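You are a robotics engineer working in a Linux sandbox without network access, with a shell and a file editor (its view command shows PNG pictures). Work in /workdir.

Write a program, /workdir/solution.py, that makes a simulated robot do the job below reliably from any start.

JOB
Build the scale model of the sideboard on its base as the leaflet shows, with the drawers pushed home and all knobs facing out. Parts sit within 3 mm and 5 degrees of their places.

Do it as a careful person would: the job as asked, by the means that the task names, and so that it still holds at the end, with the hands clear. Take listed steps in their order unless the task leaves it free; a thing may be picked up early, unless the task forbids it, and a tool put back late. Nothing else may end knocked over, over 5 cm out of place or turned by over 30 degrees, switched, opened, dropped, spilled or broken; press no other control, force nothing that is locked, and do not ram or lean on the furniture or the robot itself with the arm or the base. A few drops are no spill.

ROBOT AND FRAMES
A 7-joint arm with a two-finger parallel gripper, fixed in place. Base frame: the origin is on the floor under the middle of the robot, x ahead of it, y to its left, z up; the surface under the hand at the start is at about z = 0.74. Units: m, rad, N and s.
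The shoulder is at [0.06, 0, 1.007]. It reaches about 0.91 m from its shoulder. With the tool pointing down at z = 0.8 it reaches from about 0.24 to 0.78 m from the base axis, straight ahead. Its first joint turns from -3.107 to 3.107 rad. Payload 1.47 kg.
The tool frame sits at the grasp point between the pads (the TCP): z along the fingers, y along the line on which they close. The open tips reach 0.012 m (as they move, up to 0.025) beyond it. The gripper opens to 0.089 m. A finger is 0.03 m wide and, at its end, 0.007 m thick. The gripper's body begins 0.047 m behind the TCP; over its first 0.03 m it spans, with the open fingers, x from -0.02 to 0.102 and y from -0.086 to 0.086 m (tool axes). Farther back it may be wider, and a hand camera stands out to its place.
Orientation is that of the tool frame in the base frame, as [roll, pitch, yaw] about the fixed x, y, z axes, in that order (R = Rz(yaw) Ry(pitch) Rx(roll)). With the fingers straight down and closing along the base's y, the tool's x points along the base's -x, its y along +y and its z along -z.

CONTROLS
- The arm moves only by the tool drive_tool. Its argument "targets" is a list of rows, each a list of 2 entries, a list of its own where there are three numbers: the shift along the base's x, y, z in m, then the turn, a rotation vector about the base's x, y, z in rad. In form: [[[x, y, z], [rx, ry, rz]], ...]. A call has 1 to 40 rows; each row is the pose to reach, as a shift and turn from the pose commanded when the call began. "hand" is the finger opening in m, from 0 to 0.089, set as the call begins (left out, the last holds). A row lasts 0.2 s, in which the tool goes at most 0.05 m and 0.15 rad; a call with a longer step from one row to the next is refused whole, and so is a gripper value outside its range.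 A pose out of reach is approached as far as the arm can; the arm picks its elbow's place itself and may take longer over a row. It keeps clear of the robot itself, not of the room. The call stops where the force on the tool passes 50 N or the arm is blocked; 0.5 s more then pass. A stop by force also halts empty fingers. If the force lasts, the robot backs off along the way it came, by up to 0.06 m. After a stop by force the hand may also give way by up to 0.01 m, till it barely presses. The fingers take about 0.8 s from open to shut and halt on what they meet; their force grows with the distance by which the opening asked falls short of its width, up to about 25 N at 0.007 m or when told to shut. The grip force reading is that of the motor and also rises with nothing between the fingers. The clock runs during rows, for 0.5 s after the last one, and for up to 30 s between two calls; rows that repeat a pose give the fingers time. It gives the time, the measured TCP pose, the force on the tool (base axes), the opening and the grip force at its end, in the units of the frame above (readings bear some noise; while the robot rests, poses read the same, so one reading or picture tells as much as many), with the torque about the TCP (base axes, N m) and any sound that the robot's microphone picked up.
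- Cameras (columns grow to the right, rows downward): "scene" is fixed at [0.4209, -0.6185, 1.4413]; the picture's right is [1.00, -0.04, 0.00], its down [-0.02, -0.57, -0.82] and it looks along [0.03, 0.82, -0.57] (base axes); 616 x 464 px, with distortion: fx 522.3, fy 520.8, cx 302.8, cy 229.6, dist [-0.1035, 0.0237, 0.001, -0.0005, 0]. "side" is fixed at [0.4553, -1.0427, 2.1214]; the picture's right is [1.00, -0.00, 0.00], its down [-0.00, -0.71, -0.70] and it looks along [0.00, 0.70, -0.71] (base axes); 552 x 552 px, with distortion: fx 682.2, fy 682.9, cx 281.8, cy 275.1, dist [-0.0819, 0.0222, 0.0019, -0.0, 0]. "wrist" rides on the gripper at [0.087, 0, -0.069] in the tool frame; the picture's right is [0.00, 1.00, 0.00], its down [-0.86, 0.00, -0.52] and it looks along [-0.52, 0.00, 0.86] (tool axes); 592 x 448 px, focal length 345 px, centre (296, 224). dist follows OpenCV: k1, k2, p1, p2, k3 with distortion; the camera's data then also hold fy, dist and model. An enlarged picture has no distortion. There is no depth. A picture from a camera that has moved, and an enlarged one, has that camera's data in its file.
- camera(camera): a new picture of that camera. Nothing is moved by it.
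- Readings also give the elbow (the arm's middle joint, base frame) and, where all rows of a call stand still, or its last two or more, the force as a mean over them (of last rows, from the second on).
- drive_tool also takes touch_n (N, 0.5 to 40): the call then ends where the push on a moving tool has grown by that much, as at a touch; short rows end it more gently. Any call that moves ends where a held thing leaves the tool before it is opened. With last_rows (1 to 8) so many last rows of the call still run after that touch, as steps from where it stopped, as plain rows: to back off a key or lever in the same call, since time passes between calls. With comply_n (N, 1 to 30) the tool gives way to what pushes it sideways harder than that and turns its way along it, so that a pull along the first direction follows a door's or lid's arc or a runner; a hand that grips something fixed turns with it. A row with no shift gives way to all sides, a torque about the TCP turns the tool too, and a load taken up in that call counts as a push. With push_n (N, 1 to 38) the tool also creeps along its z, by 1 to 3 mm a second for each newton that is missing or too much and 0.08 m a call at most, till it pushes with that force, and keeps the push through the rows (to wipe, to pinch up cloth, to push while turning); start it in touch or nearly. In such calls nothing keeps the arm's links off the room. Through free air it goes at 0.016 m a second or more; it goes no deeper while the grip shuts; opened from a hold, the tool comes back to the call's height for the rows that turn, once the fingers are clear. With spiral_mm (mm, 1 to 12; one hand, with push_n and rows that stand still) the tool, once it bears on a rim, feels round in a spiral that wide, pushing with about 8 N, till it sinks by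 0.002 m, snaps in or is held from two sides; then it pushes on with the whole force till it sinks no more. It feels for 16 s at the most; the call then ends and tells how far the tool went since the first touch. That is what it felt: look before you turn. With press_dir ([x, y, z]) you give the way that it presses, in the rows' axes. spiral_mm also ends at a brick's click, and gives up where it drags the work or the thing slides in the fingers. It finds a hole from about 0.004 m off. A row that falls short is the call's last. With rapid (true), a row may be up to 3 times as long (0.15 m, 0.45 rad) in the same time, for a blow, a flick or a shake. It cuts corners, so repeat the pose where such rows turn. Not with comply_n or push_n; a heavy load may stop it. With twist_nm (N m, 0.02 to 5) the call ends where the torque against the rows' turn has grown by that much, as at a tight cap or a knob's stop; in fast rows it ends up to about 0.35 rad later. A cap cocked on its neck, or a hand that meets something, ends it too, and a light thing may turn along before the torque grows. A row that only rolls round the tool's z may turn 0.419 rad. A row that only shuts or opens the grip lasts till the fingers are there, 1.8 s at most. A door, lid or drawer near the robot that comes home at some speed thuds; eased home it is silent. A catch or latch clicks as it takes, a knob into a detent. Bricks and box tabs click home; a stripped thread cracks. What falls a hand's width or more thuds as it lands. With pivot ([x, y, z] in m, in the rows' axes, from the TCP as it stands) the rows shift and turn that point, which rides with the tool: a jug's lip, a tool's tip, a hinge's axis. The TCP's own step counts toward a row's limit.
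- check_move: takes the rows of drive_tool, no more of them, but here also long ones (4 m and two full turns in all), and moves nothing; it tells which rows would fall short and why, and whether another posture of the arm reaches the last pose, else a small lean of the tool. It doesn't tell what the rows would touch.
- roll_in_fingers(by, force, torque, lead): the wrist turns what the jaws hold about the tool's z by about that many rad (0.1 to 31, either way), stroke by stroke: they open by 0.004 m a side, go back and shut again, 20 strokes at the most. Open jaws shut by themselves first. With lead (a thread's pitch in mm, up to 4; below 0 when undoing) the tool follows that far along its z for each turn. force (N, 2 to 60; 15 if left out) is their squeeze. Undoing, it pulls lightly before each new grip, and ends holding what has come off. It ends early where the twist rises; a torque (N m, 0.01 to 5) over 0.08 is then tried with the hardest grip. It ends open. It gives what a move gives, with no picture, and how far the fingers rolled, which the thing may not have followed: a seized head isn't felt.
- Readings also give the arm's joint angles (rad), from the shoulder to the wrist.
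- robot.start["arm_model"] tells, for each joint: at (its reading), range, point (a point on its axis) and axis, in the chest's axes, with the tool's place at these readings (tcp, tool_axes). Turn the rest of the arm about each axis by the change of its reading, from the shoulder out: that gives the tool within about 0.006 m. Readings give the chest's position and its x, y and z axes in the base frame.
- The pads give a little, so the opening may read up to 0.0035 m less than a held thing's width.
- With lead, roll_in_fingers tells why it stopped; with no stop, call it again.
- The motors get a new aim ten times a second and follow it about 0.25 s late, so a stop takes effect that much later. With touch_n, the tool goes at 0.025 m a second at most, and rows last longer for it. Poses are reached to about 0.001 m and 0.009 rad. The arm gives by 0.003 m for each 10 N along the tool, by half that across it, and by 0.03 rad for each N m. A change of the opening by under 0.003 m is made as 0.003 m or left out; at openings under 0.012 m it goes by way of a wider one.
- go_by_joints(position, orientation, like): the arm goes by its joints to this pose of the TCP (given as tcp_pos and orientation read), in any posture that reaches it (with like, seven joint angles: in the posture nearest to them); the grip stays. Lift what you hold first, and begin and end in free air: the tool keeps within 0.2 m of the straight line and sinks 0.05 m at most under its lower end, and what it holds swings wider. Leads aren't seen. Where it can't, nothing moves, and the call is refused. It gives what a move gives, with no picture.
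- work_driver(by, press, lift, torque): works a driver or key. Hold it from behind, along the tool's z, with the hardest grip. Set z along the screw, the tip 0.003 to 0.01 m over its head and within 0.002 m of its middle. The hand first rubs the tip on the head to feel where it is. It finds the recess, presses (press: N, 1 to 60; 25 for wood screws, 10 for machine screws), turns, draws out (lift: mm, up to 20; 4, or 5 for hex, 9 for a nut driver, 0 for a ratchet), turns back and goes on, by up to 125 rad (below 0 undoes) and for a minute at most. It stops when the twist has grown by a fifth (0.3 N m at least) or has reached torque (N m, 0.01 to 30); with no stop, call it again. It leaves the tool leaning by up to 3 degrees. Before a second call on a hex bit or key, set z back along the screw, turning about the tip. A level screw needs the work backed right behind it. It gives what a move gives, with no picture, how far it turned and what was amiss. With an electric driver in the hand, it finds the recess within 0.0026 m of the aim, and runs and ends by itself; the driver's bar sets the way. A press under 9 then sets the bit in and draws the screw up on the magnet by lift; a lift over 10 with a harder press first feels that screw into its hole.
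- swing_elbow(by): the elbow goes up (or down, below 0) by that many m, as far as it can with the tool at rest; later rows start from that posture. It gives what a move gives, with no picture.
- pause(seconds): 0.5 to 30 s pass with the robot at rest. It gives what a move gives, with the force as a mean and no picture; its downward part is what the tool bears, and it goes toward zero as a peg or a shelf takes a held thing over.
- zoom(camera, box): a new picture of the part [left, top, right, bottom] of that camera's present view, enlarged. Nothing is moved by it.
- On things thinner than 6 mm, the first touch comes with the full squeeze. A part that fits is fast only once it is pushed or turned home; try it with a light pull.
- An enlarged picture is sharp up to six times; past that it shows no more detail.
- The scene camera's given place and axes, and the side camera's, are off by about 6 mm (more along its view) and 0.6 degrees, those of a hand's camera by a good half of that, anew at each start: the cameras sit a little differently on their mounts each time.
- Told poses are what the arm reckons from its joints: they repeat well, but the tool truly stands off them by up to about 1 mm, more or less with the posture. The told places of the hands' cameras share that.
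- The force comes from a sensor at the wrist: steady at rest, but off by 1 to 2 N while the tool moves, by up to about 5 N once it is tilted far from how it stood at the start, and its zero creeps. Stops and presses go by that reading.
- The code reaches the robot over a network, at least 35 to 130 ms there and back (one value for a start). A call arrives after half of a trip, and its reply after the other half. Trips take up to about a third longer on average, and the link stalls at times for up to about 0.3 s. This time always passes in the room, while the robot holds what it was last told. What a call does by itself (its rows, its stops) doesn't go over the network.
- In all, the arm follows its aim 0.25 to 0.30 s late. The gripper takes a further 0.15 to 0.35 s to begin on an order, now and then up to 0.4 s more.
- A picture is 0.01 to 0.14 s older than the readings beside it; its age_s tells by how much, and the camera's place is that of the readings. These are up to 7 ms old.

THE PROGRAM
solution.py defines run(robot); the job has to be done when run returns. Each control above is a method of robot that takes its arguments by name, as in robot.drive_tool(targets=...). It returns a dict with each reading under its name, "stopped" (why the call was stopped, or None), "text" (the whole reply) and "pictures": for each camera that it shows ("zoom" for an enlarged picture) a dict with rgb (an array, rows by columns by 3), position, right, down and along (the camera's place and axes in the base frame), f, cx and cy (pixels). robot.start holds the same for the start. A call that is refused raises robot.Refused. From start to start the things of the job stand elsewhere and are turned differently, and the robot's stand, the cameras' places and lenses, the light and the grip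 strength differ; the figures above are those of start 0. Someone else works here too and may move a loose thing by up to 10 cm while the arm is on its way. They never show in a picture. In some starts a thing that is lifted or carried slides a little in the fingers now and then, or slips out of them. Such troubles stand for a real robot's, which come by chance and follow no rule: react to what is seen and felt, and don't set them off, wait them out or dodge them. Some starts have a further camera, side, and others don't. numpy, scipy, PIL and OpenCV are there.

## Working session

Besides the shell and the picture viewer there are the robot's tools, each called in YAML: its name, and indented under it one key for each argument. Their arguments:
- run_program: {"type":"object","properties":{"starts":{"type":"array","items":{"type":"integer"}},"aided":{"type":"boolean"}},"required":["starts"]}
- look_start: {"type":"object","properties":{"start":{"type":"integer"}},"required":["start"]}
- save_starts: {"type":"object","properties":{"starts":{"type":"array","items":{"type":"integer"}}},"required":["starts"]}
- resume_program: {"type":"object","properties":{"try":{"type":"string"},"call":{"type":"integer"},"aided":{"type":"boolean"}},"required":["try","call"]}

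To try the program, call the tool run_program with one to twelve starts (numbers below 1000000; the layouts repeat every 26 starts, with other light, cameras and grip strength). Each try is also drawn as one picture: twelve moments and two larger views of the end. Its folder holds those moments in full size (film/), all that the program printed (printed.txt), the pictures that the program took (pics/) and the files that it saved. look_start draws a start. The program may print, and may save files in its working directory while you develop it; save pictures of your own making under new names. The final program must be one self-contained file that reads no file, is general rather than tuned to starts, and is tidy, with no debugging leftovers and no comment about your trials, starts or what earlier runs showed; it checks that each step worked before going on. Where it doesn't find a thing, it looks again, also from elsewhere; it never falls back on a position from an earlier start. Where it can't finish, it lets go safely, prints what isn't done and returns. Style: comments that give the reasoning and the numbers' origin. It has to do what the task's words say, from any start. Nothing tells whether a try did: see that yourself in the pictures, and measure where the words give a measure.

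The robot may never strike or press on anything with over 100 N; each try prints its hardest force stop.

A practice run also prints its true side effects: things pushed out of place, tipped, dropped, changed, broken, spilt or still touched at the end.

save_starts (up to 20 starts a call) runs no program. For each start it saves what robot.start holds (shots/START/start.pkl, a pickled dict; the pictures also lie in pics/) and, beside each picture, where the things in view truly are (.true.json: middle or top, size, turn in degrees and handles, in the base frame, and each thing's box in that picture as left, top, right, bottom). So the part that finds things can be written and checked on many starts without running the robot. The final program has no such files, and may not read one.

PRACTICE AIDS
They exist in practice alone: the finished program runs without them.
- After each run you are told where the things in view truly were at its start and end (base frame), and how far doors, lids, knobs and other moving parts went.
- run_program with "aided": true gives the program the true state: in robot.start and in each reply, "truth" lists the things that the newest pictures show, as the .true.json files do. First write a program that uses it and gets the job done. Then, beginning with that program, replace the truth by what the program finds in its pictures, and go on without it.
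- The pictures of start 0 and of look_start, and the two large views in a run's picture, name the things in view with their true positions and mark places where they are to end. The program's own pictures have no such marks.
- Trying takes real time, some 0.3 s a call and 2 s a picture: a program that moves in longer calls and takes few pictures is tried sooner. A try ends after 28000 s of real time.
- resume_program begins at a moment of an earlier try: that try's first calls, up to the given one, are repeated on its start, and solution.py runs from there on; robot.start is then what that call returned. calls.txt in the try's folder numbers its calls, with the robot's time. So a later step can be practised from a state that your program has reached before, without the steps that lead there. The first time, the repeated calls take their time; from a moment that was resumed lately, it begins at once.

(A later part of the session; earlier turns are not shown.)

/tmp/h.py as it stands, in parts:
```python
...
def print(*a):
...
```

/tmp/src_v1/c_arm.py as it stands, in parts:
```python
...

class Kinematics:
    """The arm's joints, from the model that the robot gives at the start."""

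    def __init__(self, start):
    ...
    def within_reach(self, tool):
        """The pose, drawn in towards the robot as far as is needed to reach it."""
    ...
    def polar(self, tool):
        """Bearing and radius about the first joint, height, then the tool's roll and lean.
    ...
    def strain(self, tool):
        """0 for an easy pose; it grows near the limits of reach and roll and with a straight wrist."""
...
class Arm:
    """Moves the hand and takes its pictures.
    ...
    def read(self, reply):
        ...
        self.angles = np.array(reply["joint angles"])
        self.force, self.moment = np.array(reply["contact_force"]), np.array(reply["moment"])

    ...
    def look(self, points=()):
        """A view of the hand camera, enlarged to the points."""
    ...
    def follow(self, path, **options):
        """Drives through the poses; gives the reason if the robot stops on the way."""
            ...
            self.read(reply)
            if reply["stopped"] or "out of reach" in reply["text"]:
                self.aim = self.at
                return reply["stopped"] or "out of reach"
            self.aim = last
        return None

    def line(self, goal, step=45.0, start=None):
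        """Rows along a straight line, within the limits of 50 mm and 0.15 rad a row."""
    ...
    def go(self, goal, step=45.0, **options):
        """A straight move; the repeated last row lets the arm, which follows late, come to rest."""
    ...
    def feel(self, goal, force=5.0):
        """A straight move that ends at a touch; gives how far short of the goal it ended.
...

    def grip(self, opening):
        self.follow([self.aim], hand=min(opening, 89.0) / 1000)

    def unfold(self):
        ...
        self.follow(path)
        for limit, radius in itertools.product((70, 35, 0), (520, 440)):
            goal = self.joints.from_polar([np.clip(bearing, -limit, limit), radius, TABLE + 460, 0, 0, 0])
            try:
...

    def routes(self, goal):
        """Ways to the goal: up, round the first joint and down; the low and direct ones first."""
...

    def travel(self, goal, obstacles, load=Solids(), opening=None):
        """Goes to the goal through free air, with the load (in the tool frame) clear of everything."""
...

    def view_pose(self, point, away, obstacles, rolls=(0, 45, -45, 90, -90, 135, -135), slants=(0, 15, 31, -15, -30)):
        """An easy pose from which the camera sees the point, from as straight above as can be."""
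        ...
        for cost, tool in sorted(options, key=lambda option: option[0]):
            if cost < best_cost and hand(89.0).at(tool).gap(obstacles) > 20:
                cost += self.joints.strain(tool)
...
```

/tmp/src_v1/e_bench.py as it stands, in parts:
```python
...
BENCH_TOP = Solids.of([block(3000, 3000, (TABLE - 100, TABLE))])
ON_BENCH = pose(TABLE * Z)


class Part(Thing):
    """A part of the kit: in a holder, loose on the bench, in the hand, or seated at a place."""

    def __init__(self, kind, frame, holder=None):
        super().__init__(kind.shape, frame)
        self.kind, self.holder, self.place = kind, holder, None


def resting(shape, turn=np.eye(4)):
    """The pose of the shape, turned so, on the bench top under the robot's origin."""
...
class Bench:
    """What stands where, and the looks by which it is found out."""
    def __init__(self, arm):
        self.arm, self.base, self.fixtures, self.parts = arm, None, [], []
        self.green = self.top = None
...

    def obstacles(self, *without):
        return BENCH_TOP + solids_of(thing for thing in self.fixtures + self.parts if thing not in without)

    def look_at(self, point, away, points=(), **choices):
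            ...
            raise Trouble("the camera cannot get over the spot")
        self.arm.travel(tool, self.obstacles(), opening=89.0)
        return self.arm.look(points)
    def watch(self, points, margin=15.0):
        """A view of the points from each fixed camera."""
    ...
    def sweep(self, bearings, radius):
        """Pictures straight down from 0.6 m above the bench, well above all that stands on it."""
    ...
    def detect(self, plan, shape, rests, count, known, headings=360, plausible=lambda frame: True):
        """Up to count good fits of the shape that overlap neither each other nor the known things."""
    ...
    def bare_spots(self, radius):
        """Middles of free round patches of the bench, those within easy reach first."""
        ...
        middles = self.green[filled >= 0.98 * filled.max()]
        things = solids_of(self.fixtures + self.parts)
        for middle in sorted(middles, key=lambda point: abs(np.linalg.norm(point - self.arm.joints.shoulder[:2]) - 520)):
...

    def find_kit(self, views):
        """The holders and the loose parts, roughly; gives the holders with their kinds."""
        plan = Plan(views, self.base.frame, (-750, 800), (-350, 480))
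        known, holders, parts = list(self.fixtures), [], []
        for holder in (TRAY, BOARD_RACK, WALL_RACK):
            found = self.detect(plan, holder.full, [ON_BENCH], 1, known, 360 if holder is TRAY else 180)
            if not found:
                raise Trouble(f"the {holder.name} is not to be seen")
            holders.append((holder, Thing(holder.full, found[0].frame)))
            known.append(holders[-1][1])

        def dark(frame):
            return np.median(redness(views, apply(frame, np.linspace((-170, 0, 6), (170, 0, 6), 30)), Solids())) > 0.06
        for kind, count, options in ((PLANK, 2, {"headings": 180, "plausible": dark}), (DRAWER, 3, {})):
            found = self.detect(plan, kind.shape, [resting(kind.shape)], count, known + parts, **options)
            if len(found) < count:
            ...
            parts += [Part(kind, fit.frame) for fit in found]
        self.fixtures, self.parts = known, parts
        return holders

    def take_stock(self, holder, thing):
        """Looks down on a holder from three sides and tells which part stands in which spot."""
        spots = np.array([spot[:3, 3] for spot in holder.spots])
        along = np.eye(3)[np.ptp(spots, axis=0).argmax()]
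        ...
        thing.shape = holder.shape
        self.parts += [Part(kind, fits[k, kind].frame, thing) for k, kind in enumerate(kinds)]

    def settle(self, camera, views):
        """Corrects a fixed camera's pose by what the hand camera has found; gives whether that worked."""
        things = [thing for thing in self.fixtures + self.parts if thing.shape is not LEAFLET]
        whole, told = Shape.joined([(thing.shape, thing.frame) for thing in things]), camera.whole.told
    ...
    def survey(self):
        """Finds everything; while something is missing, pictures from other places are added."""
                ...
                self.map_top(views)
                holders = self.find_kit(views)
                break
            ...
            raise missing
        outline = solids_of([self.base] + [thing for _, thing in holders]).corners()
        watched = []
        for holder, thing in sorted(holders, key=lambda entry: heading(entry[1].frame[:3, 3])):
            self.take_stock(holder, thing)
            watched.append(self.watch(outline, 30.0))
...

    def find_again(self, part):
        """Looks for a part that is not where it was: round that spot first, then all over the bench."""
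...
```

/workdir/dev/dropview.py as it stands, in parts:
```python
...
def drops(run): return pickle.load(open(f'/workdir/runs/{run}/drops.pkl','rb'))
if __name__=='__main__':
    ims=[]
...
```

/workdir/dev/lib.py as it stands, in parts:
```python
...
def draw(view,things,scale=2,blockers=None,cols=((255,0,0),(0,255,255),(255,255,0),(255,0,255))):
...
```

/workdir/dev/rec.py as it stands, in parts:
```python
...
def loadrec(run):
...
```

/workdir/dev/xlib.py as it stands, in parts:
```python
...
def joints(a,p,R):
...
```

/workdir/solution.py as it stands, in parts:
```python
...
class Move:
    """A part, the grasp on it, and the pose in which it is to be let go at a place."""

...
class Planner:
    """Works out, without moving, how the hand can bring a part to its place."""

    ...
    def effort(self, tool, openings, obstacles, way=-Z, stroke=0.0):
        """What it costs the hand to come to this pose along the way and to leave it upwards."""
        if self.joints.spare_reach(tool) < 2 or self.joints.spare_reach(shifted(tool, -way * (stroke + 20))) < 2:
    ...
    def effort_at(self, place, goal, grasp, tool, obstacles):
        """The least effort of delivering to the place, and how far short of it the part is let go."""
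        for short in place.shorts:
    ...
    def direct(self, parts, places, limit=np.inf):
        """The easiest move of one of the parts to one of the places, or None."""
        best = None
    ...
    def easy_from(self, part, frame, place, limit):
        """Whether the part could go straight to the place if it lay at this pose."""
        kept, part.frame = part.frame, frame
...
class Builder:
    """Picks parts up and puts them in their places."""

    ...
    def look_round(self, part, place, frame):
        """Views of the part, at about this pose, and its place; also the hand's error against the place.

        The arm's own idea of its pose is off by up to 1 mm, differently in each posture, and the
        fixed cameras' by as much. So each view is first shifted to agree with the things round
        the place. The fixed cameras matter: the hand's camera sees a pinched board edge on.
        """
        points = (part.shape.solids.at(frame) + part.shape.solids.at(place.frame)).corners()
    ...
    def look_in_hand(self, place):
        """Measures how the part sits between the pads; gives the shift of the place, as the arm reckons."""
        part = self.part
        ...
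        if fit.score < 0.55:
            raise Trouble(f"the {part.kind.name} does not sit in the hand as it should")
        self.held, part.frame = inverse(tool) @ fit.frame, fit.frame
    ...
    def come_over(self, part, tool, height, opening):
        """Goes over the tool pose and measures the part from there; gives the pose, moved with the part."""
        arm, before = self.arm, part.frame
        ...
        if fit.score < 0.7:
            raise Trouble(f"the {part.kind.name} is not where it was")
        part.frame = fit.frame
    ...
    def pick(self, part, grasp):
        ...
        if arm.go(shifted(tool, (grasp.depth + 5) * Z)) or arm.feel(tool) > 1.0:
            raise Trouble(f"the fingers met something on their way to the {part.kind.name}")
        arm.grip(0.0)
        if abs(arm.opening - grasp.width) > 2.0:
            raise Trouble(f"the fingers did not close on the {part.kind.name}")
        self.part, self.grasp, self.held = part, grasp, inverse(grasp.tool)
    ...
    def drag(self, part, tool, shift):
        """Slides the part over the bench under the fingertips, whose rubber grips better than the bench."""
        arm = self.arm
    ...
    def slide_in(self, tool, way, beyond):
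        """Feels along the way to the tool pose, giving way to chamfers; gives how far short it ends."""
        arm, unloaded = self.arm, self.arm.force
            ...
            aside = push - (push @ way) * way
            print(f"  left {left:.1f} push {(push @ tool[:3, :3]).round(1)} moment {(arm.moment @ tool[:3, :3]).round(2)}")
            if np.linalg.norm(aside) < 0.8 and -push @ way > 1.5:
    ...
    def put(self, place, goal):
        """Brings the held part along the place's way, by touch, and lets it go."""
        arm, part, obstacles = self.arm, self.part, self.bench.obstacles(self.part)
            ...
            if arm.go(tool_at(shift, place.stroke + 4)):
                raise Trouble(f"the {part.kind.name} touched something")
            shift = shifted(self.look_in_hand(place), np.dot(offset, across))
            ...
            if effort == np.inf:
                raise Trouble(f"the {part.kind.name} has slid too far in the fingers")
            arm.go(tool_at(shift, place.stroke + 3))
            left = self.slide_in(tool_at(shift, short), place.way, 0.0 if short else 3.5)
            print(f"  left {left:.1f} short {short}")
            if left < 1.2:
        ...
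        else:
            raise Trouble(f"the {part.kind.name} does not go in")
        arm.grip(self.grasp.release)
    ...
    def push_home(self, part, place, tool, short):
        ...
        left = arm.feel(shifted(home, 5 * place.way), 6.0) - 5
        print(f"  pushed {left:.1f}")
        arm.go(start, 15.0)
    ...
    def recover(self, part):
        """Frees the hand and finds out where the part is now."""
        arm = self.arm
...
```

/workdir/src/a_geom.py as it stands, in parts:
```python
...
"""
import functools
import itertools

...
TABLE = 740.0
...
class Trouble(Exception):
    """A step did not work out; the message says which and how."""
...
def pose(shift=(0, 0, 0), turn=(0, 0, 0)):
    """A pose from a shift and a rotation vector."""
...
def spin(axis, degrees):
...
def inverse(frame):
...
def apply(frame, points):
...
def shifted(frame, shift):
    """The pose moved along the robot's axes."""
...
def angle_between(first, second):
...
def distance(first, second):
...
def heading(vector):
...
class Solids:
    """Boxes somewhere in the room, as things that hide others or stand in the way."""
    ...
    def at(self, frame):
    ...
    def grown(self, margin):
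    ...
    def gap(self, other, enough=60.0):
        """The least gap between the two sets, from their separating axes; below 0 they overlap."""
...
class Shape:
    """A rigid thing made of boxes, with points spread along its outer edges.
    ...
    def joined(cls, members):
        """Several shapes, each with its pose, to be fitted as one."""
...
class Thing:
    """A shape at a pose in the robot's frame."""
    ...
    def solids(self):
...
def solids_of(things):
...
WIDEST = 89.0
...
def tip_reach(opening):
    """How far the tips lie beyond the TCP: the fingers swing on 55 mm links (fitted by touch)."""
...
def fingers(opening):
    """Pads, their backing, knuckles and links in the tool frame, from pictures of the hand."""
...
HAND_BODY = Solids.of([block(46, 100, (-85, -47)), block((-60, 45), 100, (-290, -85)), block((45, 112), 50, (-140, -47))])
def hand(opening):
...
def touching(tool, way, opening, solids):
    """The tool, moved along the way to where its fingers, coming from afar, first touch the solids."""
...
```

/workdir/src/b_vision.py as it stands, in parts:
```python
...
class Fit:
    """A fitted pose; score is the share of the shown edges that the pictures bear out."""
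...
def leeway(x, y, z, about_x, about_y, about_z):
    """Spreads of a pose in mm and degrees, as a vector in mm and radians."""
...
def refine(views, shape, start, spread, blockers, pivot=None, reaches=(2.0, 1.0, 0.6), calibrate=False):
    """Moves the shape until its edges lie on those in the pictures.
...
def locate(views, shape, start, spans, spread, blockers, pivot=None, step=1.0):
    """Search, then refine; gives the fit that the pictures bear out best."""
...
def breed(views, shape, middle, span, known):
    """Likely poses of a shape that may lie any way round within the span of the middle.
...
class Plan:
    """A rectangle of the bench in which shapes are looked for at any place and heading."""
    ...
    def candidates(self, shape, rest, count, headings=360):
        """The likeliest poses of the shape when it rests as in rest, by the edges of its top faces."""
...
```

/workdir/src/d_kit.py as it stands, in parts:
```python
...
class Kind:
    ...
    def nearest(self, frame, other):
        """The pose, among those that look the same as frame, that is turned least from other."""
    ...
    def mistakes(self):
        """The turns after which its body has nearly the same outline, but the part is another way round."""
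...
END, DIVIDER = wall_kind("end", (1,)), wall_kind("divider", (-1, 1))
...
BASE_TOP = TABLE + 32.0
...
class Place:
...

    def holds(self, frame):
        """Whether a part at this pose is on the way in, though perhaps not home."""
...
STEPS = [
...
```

```bash
cd /workdir && cat > src/f_job.py <<'E'
# ---------------------------------------------------------------------------- planning

def way_out(tool):
    """The steepest way up that runs along the pads."""
    way = Z - tool[2, 1] * tool[:3, 1]
    return way / np.linalg.norm(way)


class Move:
    """A part, the grasp on it, and the pose in which it is to be let go at a place."""

    def __init__(self, part, grasp, place, goal):
        self.part, self.grasp, self.place, self.goal = part, grasp, place, goal


class Drag:
    """A part, the pose in which the shut fingertips bear on it, and the shift that frees it."""

    def __init__(self, part, tool, shift):
        self.part, self.tool, self.shift = part, tool, shift


class Planner:
    """Works out, without moving, how the hand can bring a part to its place."""

    def __init__(self, joints, bench):
        self.joints, self.bench = joints, bench

    def effort(self, tool, openings, obstacles, way=-Z, stroke=0.0):
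        """What it costs the hand to come to this pose along the way and to leave it upwards."""
        # Leaning by more than about 65 degrees, the wrist would come down to the bench.
        if tool[2, 2] > -0.4 or min(map(self.joints.spare_reach, (tool, shifted(tool, -way * (stroke + 20))))) < 2:
            return np.inf
        body, least = sum((fingers(opening) for opening in openings), HAND_BODY), 5.0
        for shift in (0 * Z, 10 * way_out(tool), 25 * way_out(tool), -way * stroke / 2):
            least = body.at(shifted(tool, shift)).gap(obstacles, least)
            if least < 0.6:
                return np.inf
        return 0.3 * max(0.0, 3 - least) + self.joints.strain(tool)

    def effort_at(self, place, tool, grasp, obstacles):
        """The least effort of delivering to the place, and how far short of it the part is let go."""
        for short in place.shorts:
            effort = self.effort(shifted(tool, -short * place.way), (grasp.width, grasp.release), obstacles,
                                 place.way, place.stroke - short)
            if effort < np.inf:
                break
        return effort, short

    def direct(self, parts, places, limit=np.inf):
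        """The easiest move of one of the parts to one of the places, or None."""
        best = None
        for part in parts if places else ():
            obstacles = self.bench.obstacles(part)
            for grasp in itertools.takewhile(lambda grasp: grasp.cost < limit, part.kind.grasps):
                taking = grasp.cost + self.effort(part.frame @ grasp.tool, (grasp.width, grasp.opening), obstacles)
                if taking < limit and hand(grasp.opening - 2).at(grasp.tool).gap(part.shape.solids) > 0:
                    for place, turn in itertools.product(places, part.kind.alike):
                        cost = taking + self.effort_at(place, place.frame @ turn @ grasp.closed, grasp, obstacles)[0]
                        if cost < limit:
                            best, limit = Move(part, grasp, place, place.frame @ turn), cost
        return best

    def easy_from(self, part, frame, place, limit):
        """Whether the part could go straight to the place if it lay at this pose."""
        kept, part.frame = part.frame, frame
        move = self.direct([part], [place], limit)
        part.frame = kept
        return move is not None

    def stages(self, kind, rests):
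        """Places where a part can be set down to be taken anew: free spots of its holder, and bare bench."""
        for holder in self.bench.holders:
            for spot, turn in itertools.product(holder.kind.spots if kind in holder.kind.kinds else (), (0, 180)):
                frame = holder.frame @ spot @ spin(Z, turn)
                if all(np.linalg.norm((frame - part.frame)[:2, 3]) > 12 for part in self.bench.parts):
                    yield Place(kind, frame, -Z, 18, holder=holder)
        middles = itertools.islice(self.bench.bare_spots(np.linalg.norm(kind.size) / 2 + 8), 8 if rests else 0)
        for middle, turn, rest in itertools.product(middles, range(0, 360, 45), rests):
            yield Place(kind, pose(middle) @ spin(Z, turn) @ resting(kind.shape, rest), -Z, 3)

    def drag(self, parts, place):
        """The shortest drag after which one of the parts can go straight to the place, or None."""
        for length, part, angle in itertools.product((20, 35, 55, 80, 110), parts, range(-90, 270, 45)):
            way = (self.bench.base.frame @ spin(Z, angle))[:3, 0]
            others = solids_of(self.bench.things(part))
            room = min(part.solids().gap(others) - 0.5, 4.0)
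            # It goes 10 mm further than needed, since it may lag behind the fingers.
            shift = (length + 10) * way
            if (all(part.solids().at(pose(share * shift)).gap(others) > room for share in np.linspace(0.2, 1, 5))
                    and self.bench.inside(part.frame[:3, 3] + shift) > 25
                    and self.easy_from(part, shifted(part.frame, length * way), place, 3.0)):
                tool = self.press_on(part, part.frame[:3, 3], -Z, shift)
                if tool is not None:
                    return Drag(part, tool, shift)
        return None

    def press_on(self, part, point, way, shift):
        """The easiest pose in which the shut fingertips, coming along the way towards the point,
        meet the part, and from which they are free to make the shift; or None."""
        obstacles, best, limit = self.bench.obstacles(part).grown(1.5), None, np.inf
        for lean, turn, axis in itertools.product((0, -15, 15, -30, 30), range(0, 360, 90), (X, Y)):
            tool = spin(Z, heading(part.frame[:3, 0]) + turn) @ spin(X, 180) @ spin(axis, lean)
            corners = fingers(0.0).at(tool).corners().reshape(-1, 3)
            tip = corners[corners[:, 2] < corners[:, 2].min() + 0.5].mean(0)
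            tool = touching(shifted(tool, point - tip), way, 0.0, part.solids())
            cost = abs(lean) / 20 + (axis is Y) + sum(self.effort(shifted(tool, share * shift), (0.0,), obstacles)
                                                      for share in (0, 0.5, 1))
            if cost < limit:
                best, limit = tool, cost
        return best

    def next_step(self, parts, place):
        """A move to the place, or else a move or a drag that makes one possible."""
        kind = place.kind
        step = (self.direct(parts, [place])
                or self.direct(parts, [stage for stage in self.stages(kind, kind.rests[:1])
                                       if self.easy_from(parts[0], stage.frame, place, 1.0)])
                or self.drag(parts, place)
                # A part that lies upside down is turned over in two quarter turns.
                or self.direct(parts, list(self.stages(kind, kind.rests[1:]))))
        if step is None:
            raise Trouble(f"no {kind.name} can be taken so that it goes in its place")
        return step


# ---------------------------------------------------------------------------- the job

class Builder:
    """Picks parts up and puts them in their places."""

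    def __init__(self, arm, bench):
        self.arm, self.bench, self.planner = arm, bench, Planner(arm.joints, bench)
        # The part in the hand, the grasp on it, its pose in the tool frame and where it came from.
        self.part = self.grasp = self.held = self.origin = None

    def holding(self):
        return self.part is not None and abs(self.arm.opening - self.grasp.width) < 2.0

    # ------------------------------------------------------------------------ seeing

    def look_round(self, part, place, frame):
        """Views of the part, at about this pose, and its place; also the hand's error against the place.

        The arm's own idea of its pose is off by up to 1 mm, differently in each posture, and the
        fixed cameras' by as much. So each view is first shifted to agree with the things round
        the place. The fixed cameras matter: the hand's camera sees a pinched board edge on.
        """
        points = (part.shape.solids.at(frame) + part.shape.solids.at(place.frame)).corners()
        guides = [place.holder] if place.holder else [self.bench.base] + [
            wall for wall in self.bench.parts if wall.seated and wall.kind in (END, DIVIDER)]
        guide = Shape.joined([(thing.shape, inverse(place.frame) @ thing.frame) for thing in guides])
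        blockers = self.bench.obstacles(part, *guides) + part.shape.solids.at(frame)
        views, errors = [self.arm.look(points)] + self.bench.watch(points), []
        for view in views:
            fit = refine([view], guide, place.frame, leeway(1, 1, 0.3, 0.03, 0.03, 0.15), blockers)
            errors.append(place.frame @ inverse(fit.frame) if fit.score > 0.6 else np.eye(4))
            view.told = errors[-1] @ view.told
        views[0].robot = views[0].robot.at(errors[0])
        return views, errors[0]

    def look_in_hand(self, place):
        """Measures how the part sits between the pads; gives the shift of the place, as the arm reckons."""
        part = self.part
        if not self.holding():
            raise Trouble(f"the {part.kind.name} has left the fingers")
        views, error = self.look_round(part, place, self.arm.at @ self.held)
        tool, others = error @ self.arm.at, self.bench.obstacles(part)
        pivot = tool @ pose((tip_reach(self.grasp.width) - self.grasp.depth / 2) * Z)
        spread = leeway(1.0, 0.7, 1.0, 0.7, 1.0, 0.7)
        fit = refine(views, part.shape, tool @ self.held, spread, others, pivot)
        # Between flat pads it can only slide along them and turn about their normal.
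        for span, turn, step in ((10, 15, 1.0), (26, 60, 2.0)):
            if step == 1.0 or fit.score < 0.7:
                slid = locate(views, part.shape, tool @ self.held, leeway(span, 0, span, 0, turn, 0), step * spread,
                              others, pivot, step)
                fit = slid if slid.score > fit.score + 0.03 else fit
        if fit.score < 0.55:
            raise Trouble(f"the {part.kind.name} does not sit in the hand as it should")
        self.held = inverse(tool) @ fit.frame
        return inverse(error)

    def come_over(self, part, tool, height, opening):
        """Goes over the tool pose and measures the part from there; gives the pose, moved with the part."""
        arm, before = self.arm, part.frame
        hover = arm.joints.within_reach(shifted(tool, height * way_out(tool)))
        stations = [hover]
        if part.kind is PLANK:
            # Its ends are out of sight from the middle.
            stations.insert(0, arm.joints.within_reach(shifted(hover, 150 * hover[:3, 0] * (1, 1, 0) + 70 * Z)))
        views = []
        for station in stations:
            arm.travel(station, self.bench.obstacles(), opening=opening)
            views.append(arm.look(part.solids().corners()))
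        fit = locate(views, part.shape, part.frame, leeway(6, 6, 0, 0, 0, 4), leeway(2, 2, 0.4, 0.5, 0.5, 1.5),
                     self.bench.obstacles(part))
        if fit.score < 0.7:
            raise Trouble(f"the {part.kind.name} is not where it was")
        part.frame = fit.frame
        return part.frame @ inverse(before) @ tool

    def look_at_seat(self, part, place):
        """Measures a part that has been let go at its place."""
        arm = self.arm
        arm.go(arm.joints.within_reach(shifted(arm.aim, 30 * Z)), hand=max(arm.opening, 50.0) / 1000)
        views, _ = self.look_round(part, place, place.frame)
        along = np.abs(place.way @ place.frame[:3, :3])
        fit = locate(views, part.shape, place.frame, leeway(*(2 + 11 * along), 0, 1.2, 0), leeway(*(1 + along), 1, 1, 1),
                     self.bench.obstacles(part), place.frame)
        print(f"  seated: {apply(inverse(place.frame), fit.frame[:3, 3]).round(1)} {angle_between(fit.frame, place.frame):.1f} {fit.score:.2f} proud {place.proud(fit.frame, part.shape.points).max():.1f}")  # DEV
        if fit.score < 0.6 or not place.holds(fit.frame):
            raise Trouble(f"the {part.kind.name} is not in its place")
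        part.frame = fit.frame

    # ------------------------------------------------------------------------ handling

    def pick(self, part, grasp, place):
        """Takes the part and lifts it free; from inside the place, it is drawn out the way it went in."""
        arm = self.arm
        tool = self.come_over(part, part.frame @ grasp.tool, grasp.depth + 35, grasp.opening)
        stopped = arm.go(shifted(tool, (grasp.depth + 5) * way_out(tool)))
        if not stopped and fingers(grasp.width).at(tool).gap(BENCH_TOP) < 1.5:
            # A thin part leaves no room for error in height, so the bench is felt for. The fingers
            # grow longer as they close.
            arm.feel(shifted(tool, -8 * Z), 3.0)
            tool = shifted(arm.aim, (0.6 - tool[2, 2] * (tip_reach(grasp.width) - tip_reach(grasp.opening))) * Z)
            arm.go(tool)
        elif stopped or arm.feel(tool) > 1.0:
            raise Trouble(f"the fingers met something on their way to the {part.kind.name}")
        # 12 mm under the width gives the full squeeze, and keeps the tips off the bench if they miss.
        arm.grip(grasp.width - 12 if grasp.width > 24 else 0.0)
        self.part, self.grasp, self.held = part, grasp, inverse(grasp.closed)
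        if not self.holding():
            raise Trouble(f"the fingers did not close on the {part.kind.name}")
        if place.holds(part.frame):
            stuck = arm.feel(shifted(tool, -(place.stroke + 5) * place.way), 8.0)
        else:
            self.origin = Place(part.kind, part.frame, -Z, 18, holder=self.bench.holder_of(part))
            stuck = arm.go(shifted(tool, 20 * Z), 10.0)
        if stuck:
            raise Trouble(f"the {part.kind.name} did not come free")

    def drag(self, part, tool, shift):
        """Slides the part over the bench under the fingertips, whose rubber grips better than the bench."""
        arm = self.arm
        tool = self.come_over(part, tool, 40, 0.0)
        arm.go(shifted(tool, 6 * Z))
        arm.feel(shifted(tool, -3 * Z), 4.0)
        start = arm.aim
        arm.rub(arm.line(shifted(start, shift), 5.0), 6.0)
        part.frame = shifted(part.frame, (arm.at - start)[:3, 3] * (1, 1, 0))
        arm.go(shifted(arm.aim, 25 * Z))

    def slide_in(self, tool, way, beyond):
        """Feels along the way to the tool pose, giving way to chamfers; gives how far short it ends."""
        arm, unloaded = self.arm, self.arm.force
        for _ in range(4):
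            left = arm.feel(shifted(tool, beyond * way)) - beyond
            if left < 1.2:
                break
            # Pressed 2 mm further, about 5 N, a chamfer pushes towards the opening.
            stop = arm.aim
            arm.follow([shifted(stop, 2.0 * way)] * 2)
            push = arm.force - unloaded
            aside = push - (push @ way) * way
            print(f"  left {left:.1f} push {(push @ tool[:3, :3]).round(1)}")  # DEV
            if np.linalg.norm(aside) < 0.8 and -push @ way > 1.5:
                break
            nudge = 0.5 * aside / max(np.linalg.norm(aside), 0.8)
            tool = shifted(tool, nudge)
            arm.go(shifted(stop, nudge - way))
        return left

    def put(self, place, goal):
        """Brings the held part along the place's way, by touch, and lets it go."""
        arm, part, obstacles = self.arm, self.part, self.bench.obstacles(self.part)

        def tool_at(shift, back):
            return shifted(shift @ goal @ inverse(self.held), place.lift - back * place.way)

        arm.travel(tool_at(np.eye(4), place.stroke + 25), obstacles, part.shape.solids.at(self.held))
        shift = self.look_in_hand(place)
        across = [axis for axis in goal[:3, :3].T if abs(axis @ place.way) < 0.5]
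        # Clearances and chamfers take up about 1 mm, so after two misses it is tried that far to each side.
        for offset in ((0, 0), (0, 0), (1, 0), (-1, 0), (0, 1), (0, -1)):
            for _ in range(3):
                if arm.go(tool_at(shift, place.stroke + 4)):
                    raise Trouble(f"the {part.kind.name} touched something")
                shift = shifted(self.look_in_hand(place), np.dot(offset, across))
                if distance(tool_at(shift, place.stroke + 4), arm.aim) < 2.0:
                    break
            effort, short = self.planner.effort_at(place, goal @ inverse(self.held), self.grasp, obstacles)
            if effort == np.inf:
                raise Trouble(f"the {part.kind.name} has slid too far in the fingers")
            arm.go(tool_at(shift, place.stroke + 3))
            # The walls are loose, and would tip if a drawer were pushed far beyond home.
            left = self.slide_in(tool_at(shift, short), place.way, 0.0 if short else 2.0 if place.lift.any() else 3.5)
            print(f"  left {left:.1f} short {short}")  # DEV
            if left < 1.2:
                self.release(shifted(goal, -short * place.way))
                return
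        raise Trouble(f"the {part.kind.name} does not go in")

    def release(self, frame):
        arm = self.arm
        arm.grip(self.grasp.release)
        self.part.frame, self.part = frame, None
        arm.go(shifted(arm.aim, (self.grasp.depth + 6) * way_out(arm.aim)), 15.0)

    def push_home(self, part, place):
        """Pushes the part where it stands proudest, with shut fingertips; gives how far short it stays."""
        arm, kind = self.arm, part.kind
        # A drawer is pushed by its knob, and the others on top: in the middle, or at an end that is up.
        points = [(0, -46, -3)] if kind is DRAWER else [kind.size * (x, 0, 0.5) for x in (0, -0.35, 0.35)]
        proud = place.proud(part.frame, points)
        point = points[proud.argmax() if np.ptp(proud) > 2 else 0]
        back = -(proud.max() + 6) * place.way
        seen, part.frame = part.frame, place.frame
        home = self.planner.press_on(part, apply(place.frame, point), place.way, back)
        part.frame = seen
        if home is None:
            raise Trouble(f"the fingers cannot get at the {kind.name}")
        arm.travel(shifted(home, back), self.bench.obstacles(), opening=0.0)
        left = arm.feel(shifted(home, 2 * place.way), 4.0) - 2
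        print(f"  pushed {left:.1f}")  # DEV
        if left > 1.5 and kind is PLANK:
            # It rests on the tenons. Turns 1 mm apart cannot pass over their 1.2 mm chamfers.
            arm.rub([shifted(arm.aim, spin(Z, 360 * radius)[:3, 0] * radius) for radius in np.linspace(0.5, 3.5, 36)], 5.0)
            left = (home - arm.at)[:3, 3] @ place.way
            print(f"  rubbed {left:.1f}")  # DEV
        arm.go(shifted(home, back), 15.0)
        return left

    def seat(self, part, place):
        """Sees that a part at its place is home, and pushes it if it is not."""
        def proud():
            return place.proud(part.frame, part.shape.points).max()

        for _ in range(3):
            felt_home = proud() > 1.0 and self.push_home(part, place) < 1.5
            self.look_at_seat(part, place)
            # The pictures tell the depth to about 1.5 mm; a touch is surer.
            if proud() < (4.0 if felt_home else 2.2):
                part.frame, part.seated = place.frame, True
                return
        raise Trouble(f"the {part.kind.name} does not go home")

    def put_back(self):
        """Returns the held part to where it came from; if it does not go in there, it is set on top."""
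        arm = self.arm
        try:
            self.put(self.origin, self.origin.frame)
        except Trouble:
            if self.holding():
                tool = self.origin.frame @ inverse(self.held)
                arm.travel(shifted(tool, 50 * Z), self.bench.obstacles(self.part), self.part.shape.solids.at(self.held))
                arm.feel(shifted(tool, -10 * Z))
                self.release(arm.at @ self.held)

    def recover(self, part, place):
        """Frees the hand and finds out where the part is now."""
        arm = self.arm
        spot = (arm.at @ self.held if self.part else part.frame)[:3, 3]
        if self.holding():
            inside = place.holds(arm.at @ self.held)
            if arm.feel(shifted(arm.aim, -place.way * place.stroke if inside else 20 * Z), 8.0) > 5:
                self.release(arm.at @ self.held)
            else:
                self.put_back()
            spot = (arm.at @ self.held if self.part else part.frame)[:3, 3]
        self.part = None
        arm.go(arm.joints.within_reach(shifted(arm.aim, 40 * way_out(arm.aim))), 15.0)
        self.bench.find_again(part, spot)

    def fill(self, place):
        """Brings a part home to the place, and begins anew from wherever a mishap leaves it."""
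        parts = [part for part in self.bench.parts if part.kind is place.kind and not part.seated]
        part, tried_seating = parts[0], False
        for _ in range(16):
            try:
                inside = place.holds(part.frame)
                tried_seating = inside and not tried_seating
                if tried_seating:
                    self.seat(part, place)
                    return
                step = self.planner.next_step([part] if inside else parts, place)
                part = step.part
                if isinstance(step, Drag):
                    self.drag(part, step.tool, step.shift)
                else:
                    self.pick(part, step.grasp, place)
                    self.put(step.place, step.goal)
            except Trouble as trouble:
                print(f"Trying again: {trouble}.")
                self.recover(part, place)
        raise Trouble(f"the {place.kind.name} could not be brought home")


def run(robot):
    arm = Arm(robot)
    bench = Bench(arm)
    builder, places = Builder(arm, bench), [place for step in STEPS for place in step]
    try:
        arm.unfold()
        bench.survey()
        while places:
            builder.fill(places[0].at(bench.base.frame))
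            places.pop(0)
    except (Trouble, robot.Refused) as trouble:
        print(f"Stopped: {trouble}. Not in place: {', '.join(place.kind.name for place in places)}.")
        with contextlib.suppress(Trouble, robot.Refused):
            if builder.holding():
                builder.put_back()
    else:
        print("The sideboard is built.")
    with contextlib.suppress(Trouble, robot.Refused):
        arm.rise(TABLE + 300)
E
python3 - <<'E'
p='/workdir/src/a_geom.py'; s=open(p).read()
s=s.replace('import functools\n','import contextlib\nimport functools\n')
open(p,'w').write(s)

p='/workdir/src/d_kit.py'; s=open(p).read()
s=s.replace('''    def holds(self, frame):''','''    def proud(self, frame, points):
        """How far short of home these points of a part at this pose are."""
        return (apply(self.frame, points) - apply(self.kind.nearest(frame, self.frame), points)) @ self.way

    def holds(self, frame):''')
open(p,'w').write(s)

p='/workdir/src/c_arm.py'; s=open(p).read()
s=s.replace('''        self.force, self.moment = np.array(reply["contact_force"]), np.array(reply["moment"])''','''        self.force = np.array(reply["contact_force"])''')
s=s.replace('''                self.aim = self.at
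                return reply["stopped"] or "out of reach"
''','''                self.aim = self.at
                if "left the tool" in (reply["stopped"] or ""):
                    raise Trouble("the part slipped out of the fingers")
                return reply["stopped"] or OUT_OF_REACH
''')
s=s.replace('''class Kinematics:''','''OUT_OF_REACH = "out of reach"


class Kinematics:''').replace('or "out of reach" in reply["text"]','or OUT_OF_REACH in reply["text"]')
a=s.index('    def grip(self'); b=s.index('        for limit, radius in itertools.product((70')
s=s[:a]+'''    def rub(self, path, force):
        """Follows the path while pressing down; the first rows give the force time to build up."""
        self.follow([self.aim] * 3 + path, push_n=force, press_dir=[0, 0, -1])
        self.aim = self.at

    def grip(self, opening):
        self.follow([self.aim], hand=opening / 1000)

    def rise(self, height):
        """Goes straight up, as far as the arm's reach allows."""
        path = [self.aim]
        for rise in np.arange(40, height + 40 - self.aim[2, 3], 40):
            path += self.line(self.joints.within_reach(shifted(self.aim, rise * Z)), 48.0, path[-1])
        self.follow(path)

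    def unfold(self):
        """Goes by the joints, high over the bench, into the posture with the elbow up and the camera on the far side."""
        bearing = self.joints.polar(self.aim)[0]
        self.rise(TABLE + 420)
'''+s[b:]
a=s.index('    def travel(self'); b=s.index('    def view_pose')
s=s[:a]+'''    def free_route(self, goal, body, obstacles):
        ends = [(end, body.at(end).gap(obstacles)) for end in (self.aim, goal)]

        def clear(tool):
            # 20 mm covers tracking and the obstacles' uncertainty; less will do right over the ends.
            needed = min([20.0] + [gap - 1.5 + 0.5 * np.linalg.norm((tool - end)[:2, 3]) for end, gap in ends])
            return body.at(tool).gap(obstacles, 25.0) > needed

        for path in self.routes(goal):
            if all(clear(tool) for start, end in itertools.pairwise(path) for tool in self.line(end, 22.0, start)):
                return path[1:]
        raise Trouble("there is no free way for the hand")

    def travel(self, goal, obstacles, load=None, opening=None):
        """Goes to the goal through free air, with the load (in the tool frame) clear of everything."""
        body, options = hand(self.opening) + (load or Solids()), {}
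        if opening is not None:
            body, options = body + fingers(opening), {"hand": opening / 1000}
        # The elbow wanders, as the third joint shows, until the first joint is at its end.
        for wound_up in (load is None and abs(self.angles[2]) > 0.7, True):
            if wound_up:
                self.unfold()
            stopped = self.follow(self.free_route(goal, body, obstacles), **options)
            if stopped != OUT_OF_REACH:
                break
        if stopped:
            raise Trouble(f"the arm stopped on its way: {stopped}")

'''+s[b:]
s=s.replace("hand(89.0)","hand(WIDEST)")
open(p,'w').write(s)

p='/workdir/src/e_bench.py'; s=open(p).read()
s=s.replace('''    """A part of the kit: in a holder, loose on the bench, in the hand, or seated at a place."""

    def __init__(self, kind, frame, holder=None):
        super().__init__(kind.shape, frame)
        self.kind, self.holder, self.place = kind, holder, None
''','''    """A part of the kit, or a holder."""

    def __init__(self, kind, frame):
        super().__init__(kind.shape, frame)
        self.kind, self.seated = kind, False
''')
s=s.replace("self.arm, self.base, self.fixtures, self.parts = arm, None, [], []","self.arm, self.base, self.fixtures, self.holders, self.parts = arm, None, [], [], []")
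s=s.replace('''    def obstacles(self, *without):
        return BENCH_TOP + solids_of(thing for thing in self.fixtures + self.parts if thing not in without)
''','''    def things(self, *without):
        return [thing for thing in self.fixtures + self.holders + self.parts if thing not in without]

    def obstacles(self, *without):
        return BENCH_TOP + solids_of(self.things(*without))

    def holder_of(self, part):
        return next((holder for holder in self.holders if holder.solids().gap(part.solids()) < 2), None)
''')
s=s.replace("opening=89.0","opening=WIDEST").replace("things = solids_of(self.fixtures + self.parts)","things = solids_of(self.things())")
a=s.index('    def find_kit'); b=s.index('        def dark(frame)')
s=s[:a]+'''    def find_kit(self, views):
        """The holders and the loose parts, roughly. Until stock is taken, a holder counts as full."""
        plan = Plan(views, self.base.frame, *WORK_AREA)
        holders, parts = [], []
        for kind in (TRAY, BOARD_RACK, WALL_RACK):
            found = self.detect(plan, kind.full, [ON_BENCH], 1, self.fixtures + holders, 360 if kind is TRAY else 180)
            if not found:
                raise Trouble(f"the {kind.name} is not to be seen")
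            holders.append(Part(kind, found[0].frame))
            holders[-1].shape = kind.full

'''+s[b:]
s=s.replace("count, known + parts, **options)","count, self.fixtures + holders + parts, **options)")
s=s.replace('''        self.fixtures, self.parts = known, parts
        return holders
''','''        self.holders, self.parts = holders, parts
''')
s=s.replace('''    def take_stock(self, holder, thing):
        """Looks down on a holder from three sides and tells which part stands in which spot."""
''','''    def take_stock(self, thing):
        """Looks down on a holder from three sides and tells which part stands in which spot."""
        holder = thing.kind
''').replace("Part(kind, fits[k, kind].frame, thing)","Part(kind, fits[k, kind].frame)")
s=s.replace("[thing for thing in self.fixtures + self.parts if thing.shape is not LEAFLET]","[thing for thing in self.things() if thing.shape is not LEAFLET]")
s=s.replace("holders = self.find_kit(views)","self.find_kit(views)")
s=s.replace("outline = solids_of([self.base] + [thing for _, thing in holders]).corners()","outline = solids_of([self.base] + self.holders).corners()")
s=s.replace('''        for holder, thing in sorted(holders, key=lambda entry: heading(entry[1].frame[:3, 3])):
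            self.take_stock(holder, thing)''','''        for holder in sorted(self.holders, key=lambda holder: heading(holder.frame[:3, 3])):
            self.take_stock(holder)''')
s=s.replace("ON_BENCH = pose(TABLE * Z)\n","ON_BENCH = pose(TABLE * Z)\n# Along and across the base, this covers all of the bench that the arm reaches.\nWORK_AREA = (-750, 800), (-350, 480)\n")
a=s.index('    def find_again')
s=s[:a]+'''    def follow_holder(self, views, holder, missing):
        """Finds a holder anew, since it is loose, and moves its parts with it."""
        moving = [holder] + [part for part in self.parts if self.holder_of(part) is holder]
        whole = Shape.joined([(thing.shape, inverse(holder.frame) @ thing.frame) for thing in moving if thing is not missing])
        known = self.things(missing, *moving)
        fit = refine(views, whole, holder.frame, leeway(3, 3, 0.3, 0.1, 0.1, 2), solids_of(known), reaches=(4, 2, 1))
        if fit.score < 0.6:
            plan = Plan(views, holder.frame @ spin(Z, -60), (-300, 300), (-300, 300))
            fit = next(iter(self.detect(plan, whole, [ON_BENCH], 1, known, 120)), Fit(holder.frame))
        change = fit.frame @ inverse(holder.frame)
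        for thing in moving:
            thing.frame = change @ thing.frame

    def remeasure(self, views, part, missing):
        """Measures a part that may have been knocked; an upright leans in its slot by up to 9 degrees."""
        foot = part.frame @ pose(part.shape.solids.span(Z)[0] * Z)
        fit = locate(views, part.shape, part.frame, leeway(3, 3, 0, 0, 12 * (part.kind in (END, DIVIDER)), 0),
                     leeway(2, 2, 0.5, 1, 2, 2), self.obstacles(part, missing), foot)
        if fit.score > 0.6:
            part.frame = fit.frame

    def recognise(self, views, part, guesses):
        """Takes the best of the guesses at the part's body, tried each way round; gives whether one fits."""
        kind, blockers, spread = part.kind, self.obstacles(part), leeway(4, 4, 4, 6, 6, 6)
        # Parts may reach into a holder's slots, and into the model's grooves by up to 7 mm.
        solid = BENCH_TOP + solids_of(thing for thing in self.parts if thing is not part and not thing.seated)

        def best_first(fits):
            return sorted((fit for fit in fits if kind.body.solids.at(fit.frame).gap(solid) > -4
                           and kind.shape.solids.at(fit.frame).gap(blockers) < 5), key=lambda fit: -fit.evidence)

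        bodies = best_first(refine(views, kind.body, guess, spread, blockers, reaches=(5, 2, 1)) for guess in guesses)
        starts = [part.frame] + [body.frame @ turn for body in bodies[:3] for turn in kind.mistakes()]
        fits = best_first(refine(views, kind.shape, start, spread, blockers, reaches=(6, 3, 2, 1, 0.6)) for start in starts)
        print("  recognised", [(round(f.score, 2), round(f.shown), f.frame[:3, 3].round()) for f in fits[:3]])  # DEV
        if not fits or fits[0].score < 0.7:
            return False
        sunk = TABLE - kind.shape.solids.at(fits[0].frame).span(Z)[0]
        part.frame = shifted(fits[0].frame, sunk * Z * (sunk > -1.5))
        return True

    def flat_guesses(self, plan, kind):
        rests = [resting(kind.body, turn) for turn in (np.eye(4), spin(X, 90), spin(Y, 90))]
        return [guess for rest in rests[:1 if kind is PLANK else 3] for guess in plan.candidates(kind.body, rest, 10, 180)]

    def search_near(self, views, part, middle):
        for holder in self.holders:
            if np.linalg.norm(holder.frame[:3, 3] - middle) < 200:
                self.follow_holder(views, holder, part)
        for other in self.parts:
            if other is not part and not other.seated and np.linalg.norm(other.frame[:3, 3] - middle) < 100:
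                self.remeasure(views, other, part)
        guesses = self.flat_guesses(Plan(views, pose(middle), (-300, 300), (-300, 300)), part.kind)
        return self.recognise(views, part, guesses + breed(views, part.kind.body, middle, (110, 110, 45), self.things(part)))

    def look_about(self, middle):
        """Views of a spot from above and from three sides, and those of the fixed cameras."""
        views = [self.look_at(middle + 30 * spin(Z, roll)[:3, 0], 330, slants=(slant, 0, -15, -30), rolls=(roll, 0))
                 for slant, roll in ((31, 90), (31, 0), (0, 0), (31, -90))]
        return views + self.watch(middle, 170.0)

    def find_again(self, part, spot):
        """Looks for a part that has fallen or been moved: round the spot first, then all over the bench."""
        for radius in (560, 420, 640, None):
            middle = np.r_[spot[:2], TABLE + 45 if self.base.solids().gap(Solids(np.eye(3), spot, (0, 0, 500))) > 0 else BASE_TOP + 60]
            if self.search_near(self.look_about(middle), part, middle):
                return
            if radius:
                views = self.sweep(range(-84, 109, 24), radius)
                if self.recognise(views, part, self.flat_guesses(Plan(views, self.base.frame, *WORK_AREA), part.kind)):
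                    spot = part.frame[:3, 3]
        raise Trouble(f"a {part.kind.name} is lost")
'''
open(p,'w').write(s)
E
cat > dev/state.py <<'E'
from dev.rec import *
class FakeArm: pass
def bench_from(st,R):
    b=Bench.__new__(Bench); b.arm=FakeArm(); b.arm.joints=Kinematics(R['start']); b.cameras=[]
    b.green,b.top=st['green'],st['top']; b.fixtures=[]; b.holders=[]; b.parts=[]
    for n,f in st['fixtures']:
        g=globals()[n]
        if isinstance(g,Holder): b.holders.append(Part(g,f))
        else: b.fixtures.append(Thing(g,f))
    b.base=b.fixtures[0]
    for n,f,*r in st['parts']:
        p=Part(globals()[n],f); p.seated=r[-1]; b.parts.append(p)
    return b
E
cat > dev/t_find.py <<'E'
from dev.state import *
from dev.dropview import drops
import multiprocessing as mp, io, contextlib
def one(job):
    run,k=job
    V,rec,R=loadrec(run); D=drops(run); d=D[k]
    b=bench_from(d['state'],R); part=b.parts[d['part']]
    views=[V[i] for i in d['views']][:NV]
    middle=np.r_[d['last'][:2,3],TABLE+45]
    t=time.process_time(); out=io.StringIO()
    with contextlib.redirect_stdout(out): ok=b.search_near(views,part,middle)
    tr=d['truth']; tr=tr['things'] if isinstance(tr,dict) else tr
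    c=part.solids().corners().reshape(-1,3); loc=apply(inverse(part.frame),c); c=apply(part.frame,(loc.min(0)+loc.max(0))/2)
    cand=[o for o in (tr or []) if part.kind.name.split()[-1] in o['name']]
    e=min([(round(float(np.linalg.norm(1000*np.array(o['centre'])-c)),1),o['tilt']) for o in cand] or [None])
    im=draw(views[4 if len(views)>4 else 0],[part],1,b.obstacles(part)); h,w=im.shape[:2]
    im=cv2.resize(im[h//8:h*7//8,w//8:w*7//8],(400,300),interpolation=cv2.INTER_AREA); cv2.putText(im,f'{run[-2:]}.{k} {ok}',(3,14),0,0.5,(255,255,0),1)
    sc=[x.split(',')[:2] for x in out.getvalue().replace('np.float64','').split('((')[1:]]
    return f"{run[-2:]}.{k} {part.kind.name:16} {ok} err {e} tilt {np.degrees(np.arccos(abs(part.frame[2,2]))):.0f} {' '.join(a[:-1]+'/'+b.strip() for a,b in sc)} {time.process_time()-t:.0f}s",im,part.frame,[p.frame for p in b.parts]
NV=int(os.environ.get('NV',6))
if __name__=='__main__':
    cv2.setNumThreads(1)
    jobs=[(r,k) for r in sys.argv[1:] for k in range(len(drops(r)))]
    with mp.Pool(mp.cpu_count()) as p: res=p.map(one,jobs,1)
    for r in res: print(r[0])
    pickle.dump(list(zip(jobs,res)),open('/tmp/found.pkl','wb'))
E
nproc; OMP_NUM_THREADS=1 OPENBLAS_NUM_THREADS=1 timeout 570 python3 -m dev.t_find 014_start26 014_start28 014_start29 014_start31
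```

```text
2
26.0 divider          False err (24.8, 31) tilt 0 0.47/228 0.47/228 0.37/134 14s
26.1 divider          False err (17.3, 2) tilt 0 0.41/150 0.39/152 0.33/173 13s
26.2 narrow backboard False err (22.4, 28) tilt 0 0.58/37 0.27/214 12s
26.3 door             True err None tilt 0 0.94/826 0.94/826 0.92/823 18s
26.4 wide shelf       True err (1.9, 0) tilt 1 0.91/309 0.89/297 10s
26.5 narrow shelf     True err (1.2, 0) tilt 0 0.87/284 0.86/284 0.58/296 9s
26.6 drawer           True err (1.6, 0) tilt 0 0.94/574 0.69/594 0.71/19 12s
26.7 drawer           False err (106.9, 0) tilt 0 0.59/40 0.52/52 0.39/60 13s
28.0 end              False err (19.8, 23) tilt 3 0.41/151 0.41/151 0.33/221 16s
28.1 end              False err (14.5, 18) tilt 3 0.54/119 0.52/119 0.5/118 16s
28.2 wide backboard   True err (1.0, 90) tilt 90 0.91/269 0.89/104 0.72/182 12s
28.3 wide shelf       True err (1.8, 0) tilt 0 0.93/316 0.92/316 0.91/79 11s
28.4 narrow shelf     True err (1.7, 0) tilt 0 0.96/268 0.95/268 0.91/50 10s
28.5 drawer           True err (1.0, 0) tilt 0 0.96/589 0.96/589 0.7/631 17s
28.6 drawer           True err (0.7, 90) tilt 90 0.9/376 0.9/374 0.82/378 18s
29.0 end              False err (32.9, 32) tilt 3 0.52/339 0.52/339 0.47/171 18s
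29.1 end              False err (4.9, 8) tilt 3 0.34/61 0.34/61 0.33/72 24s
29.2 door             False err None tilt 0  18s
29.3 narrow backboard False err (6.5, 2) tilt 1 0.54/261 0.53/111 0.49/120 15s
29.4 wide shelf       True err (1.7, 0) tilt 0 0.9/310 0.89/310 0.59/61 12s
29.5 narrow shelf     True err (1.6, 0) tilt 1 0.83/308 0.83/308 0.61/65 11s
29.6 drawer           True err (1.4, 0) tilt 0 0.94/478 0.94/478 0.75/480 16s
29.7 drawer           True err (1.6, 0) tilt 0 0.91/572 0.91/572 0.67/608 15s
31.0 end              False err (17.0, 17) tilt 3 0.68/183 0.68/183 0.61/396 18s
31.1 end              True err (245.5, 17) tilt 7 0.73/71 0.73/71 0.56/316 18s
31.2 door             True err None tilt 90 0.88/64 0.88/64 0.88/64 18s
31.3 wide backboard   True err (0.5, 34) tilt 34 0.87/378 0.7/330 1.0/33 14s
31.4 narrow shelf     True err (1.1, 0) tilt 0 0.95/291 0.95/291 0.76/106 11s
31.5 drawer           True err (0.8, 0) tilt 0 0.97/569 0.96/569 0.96/569 15s
```

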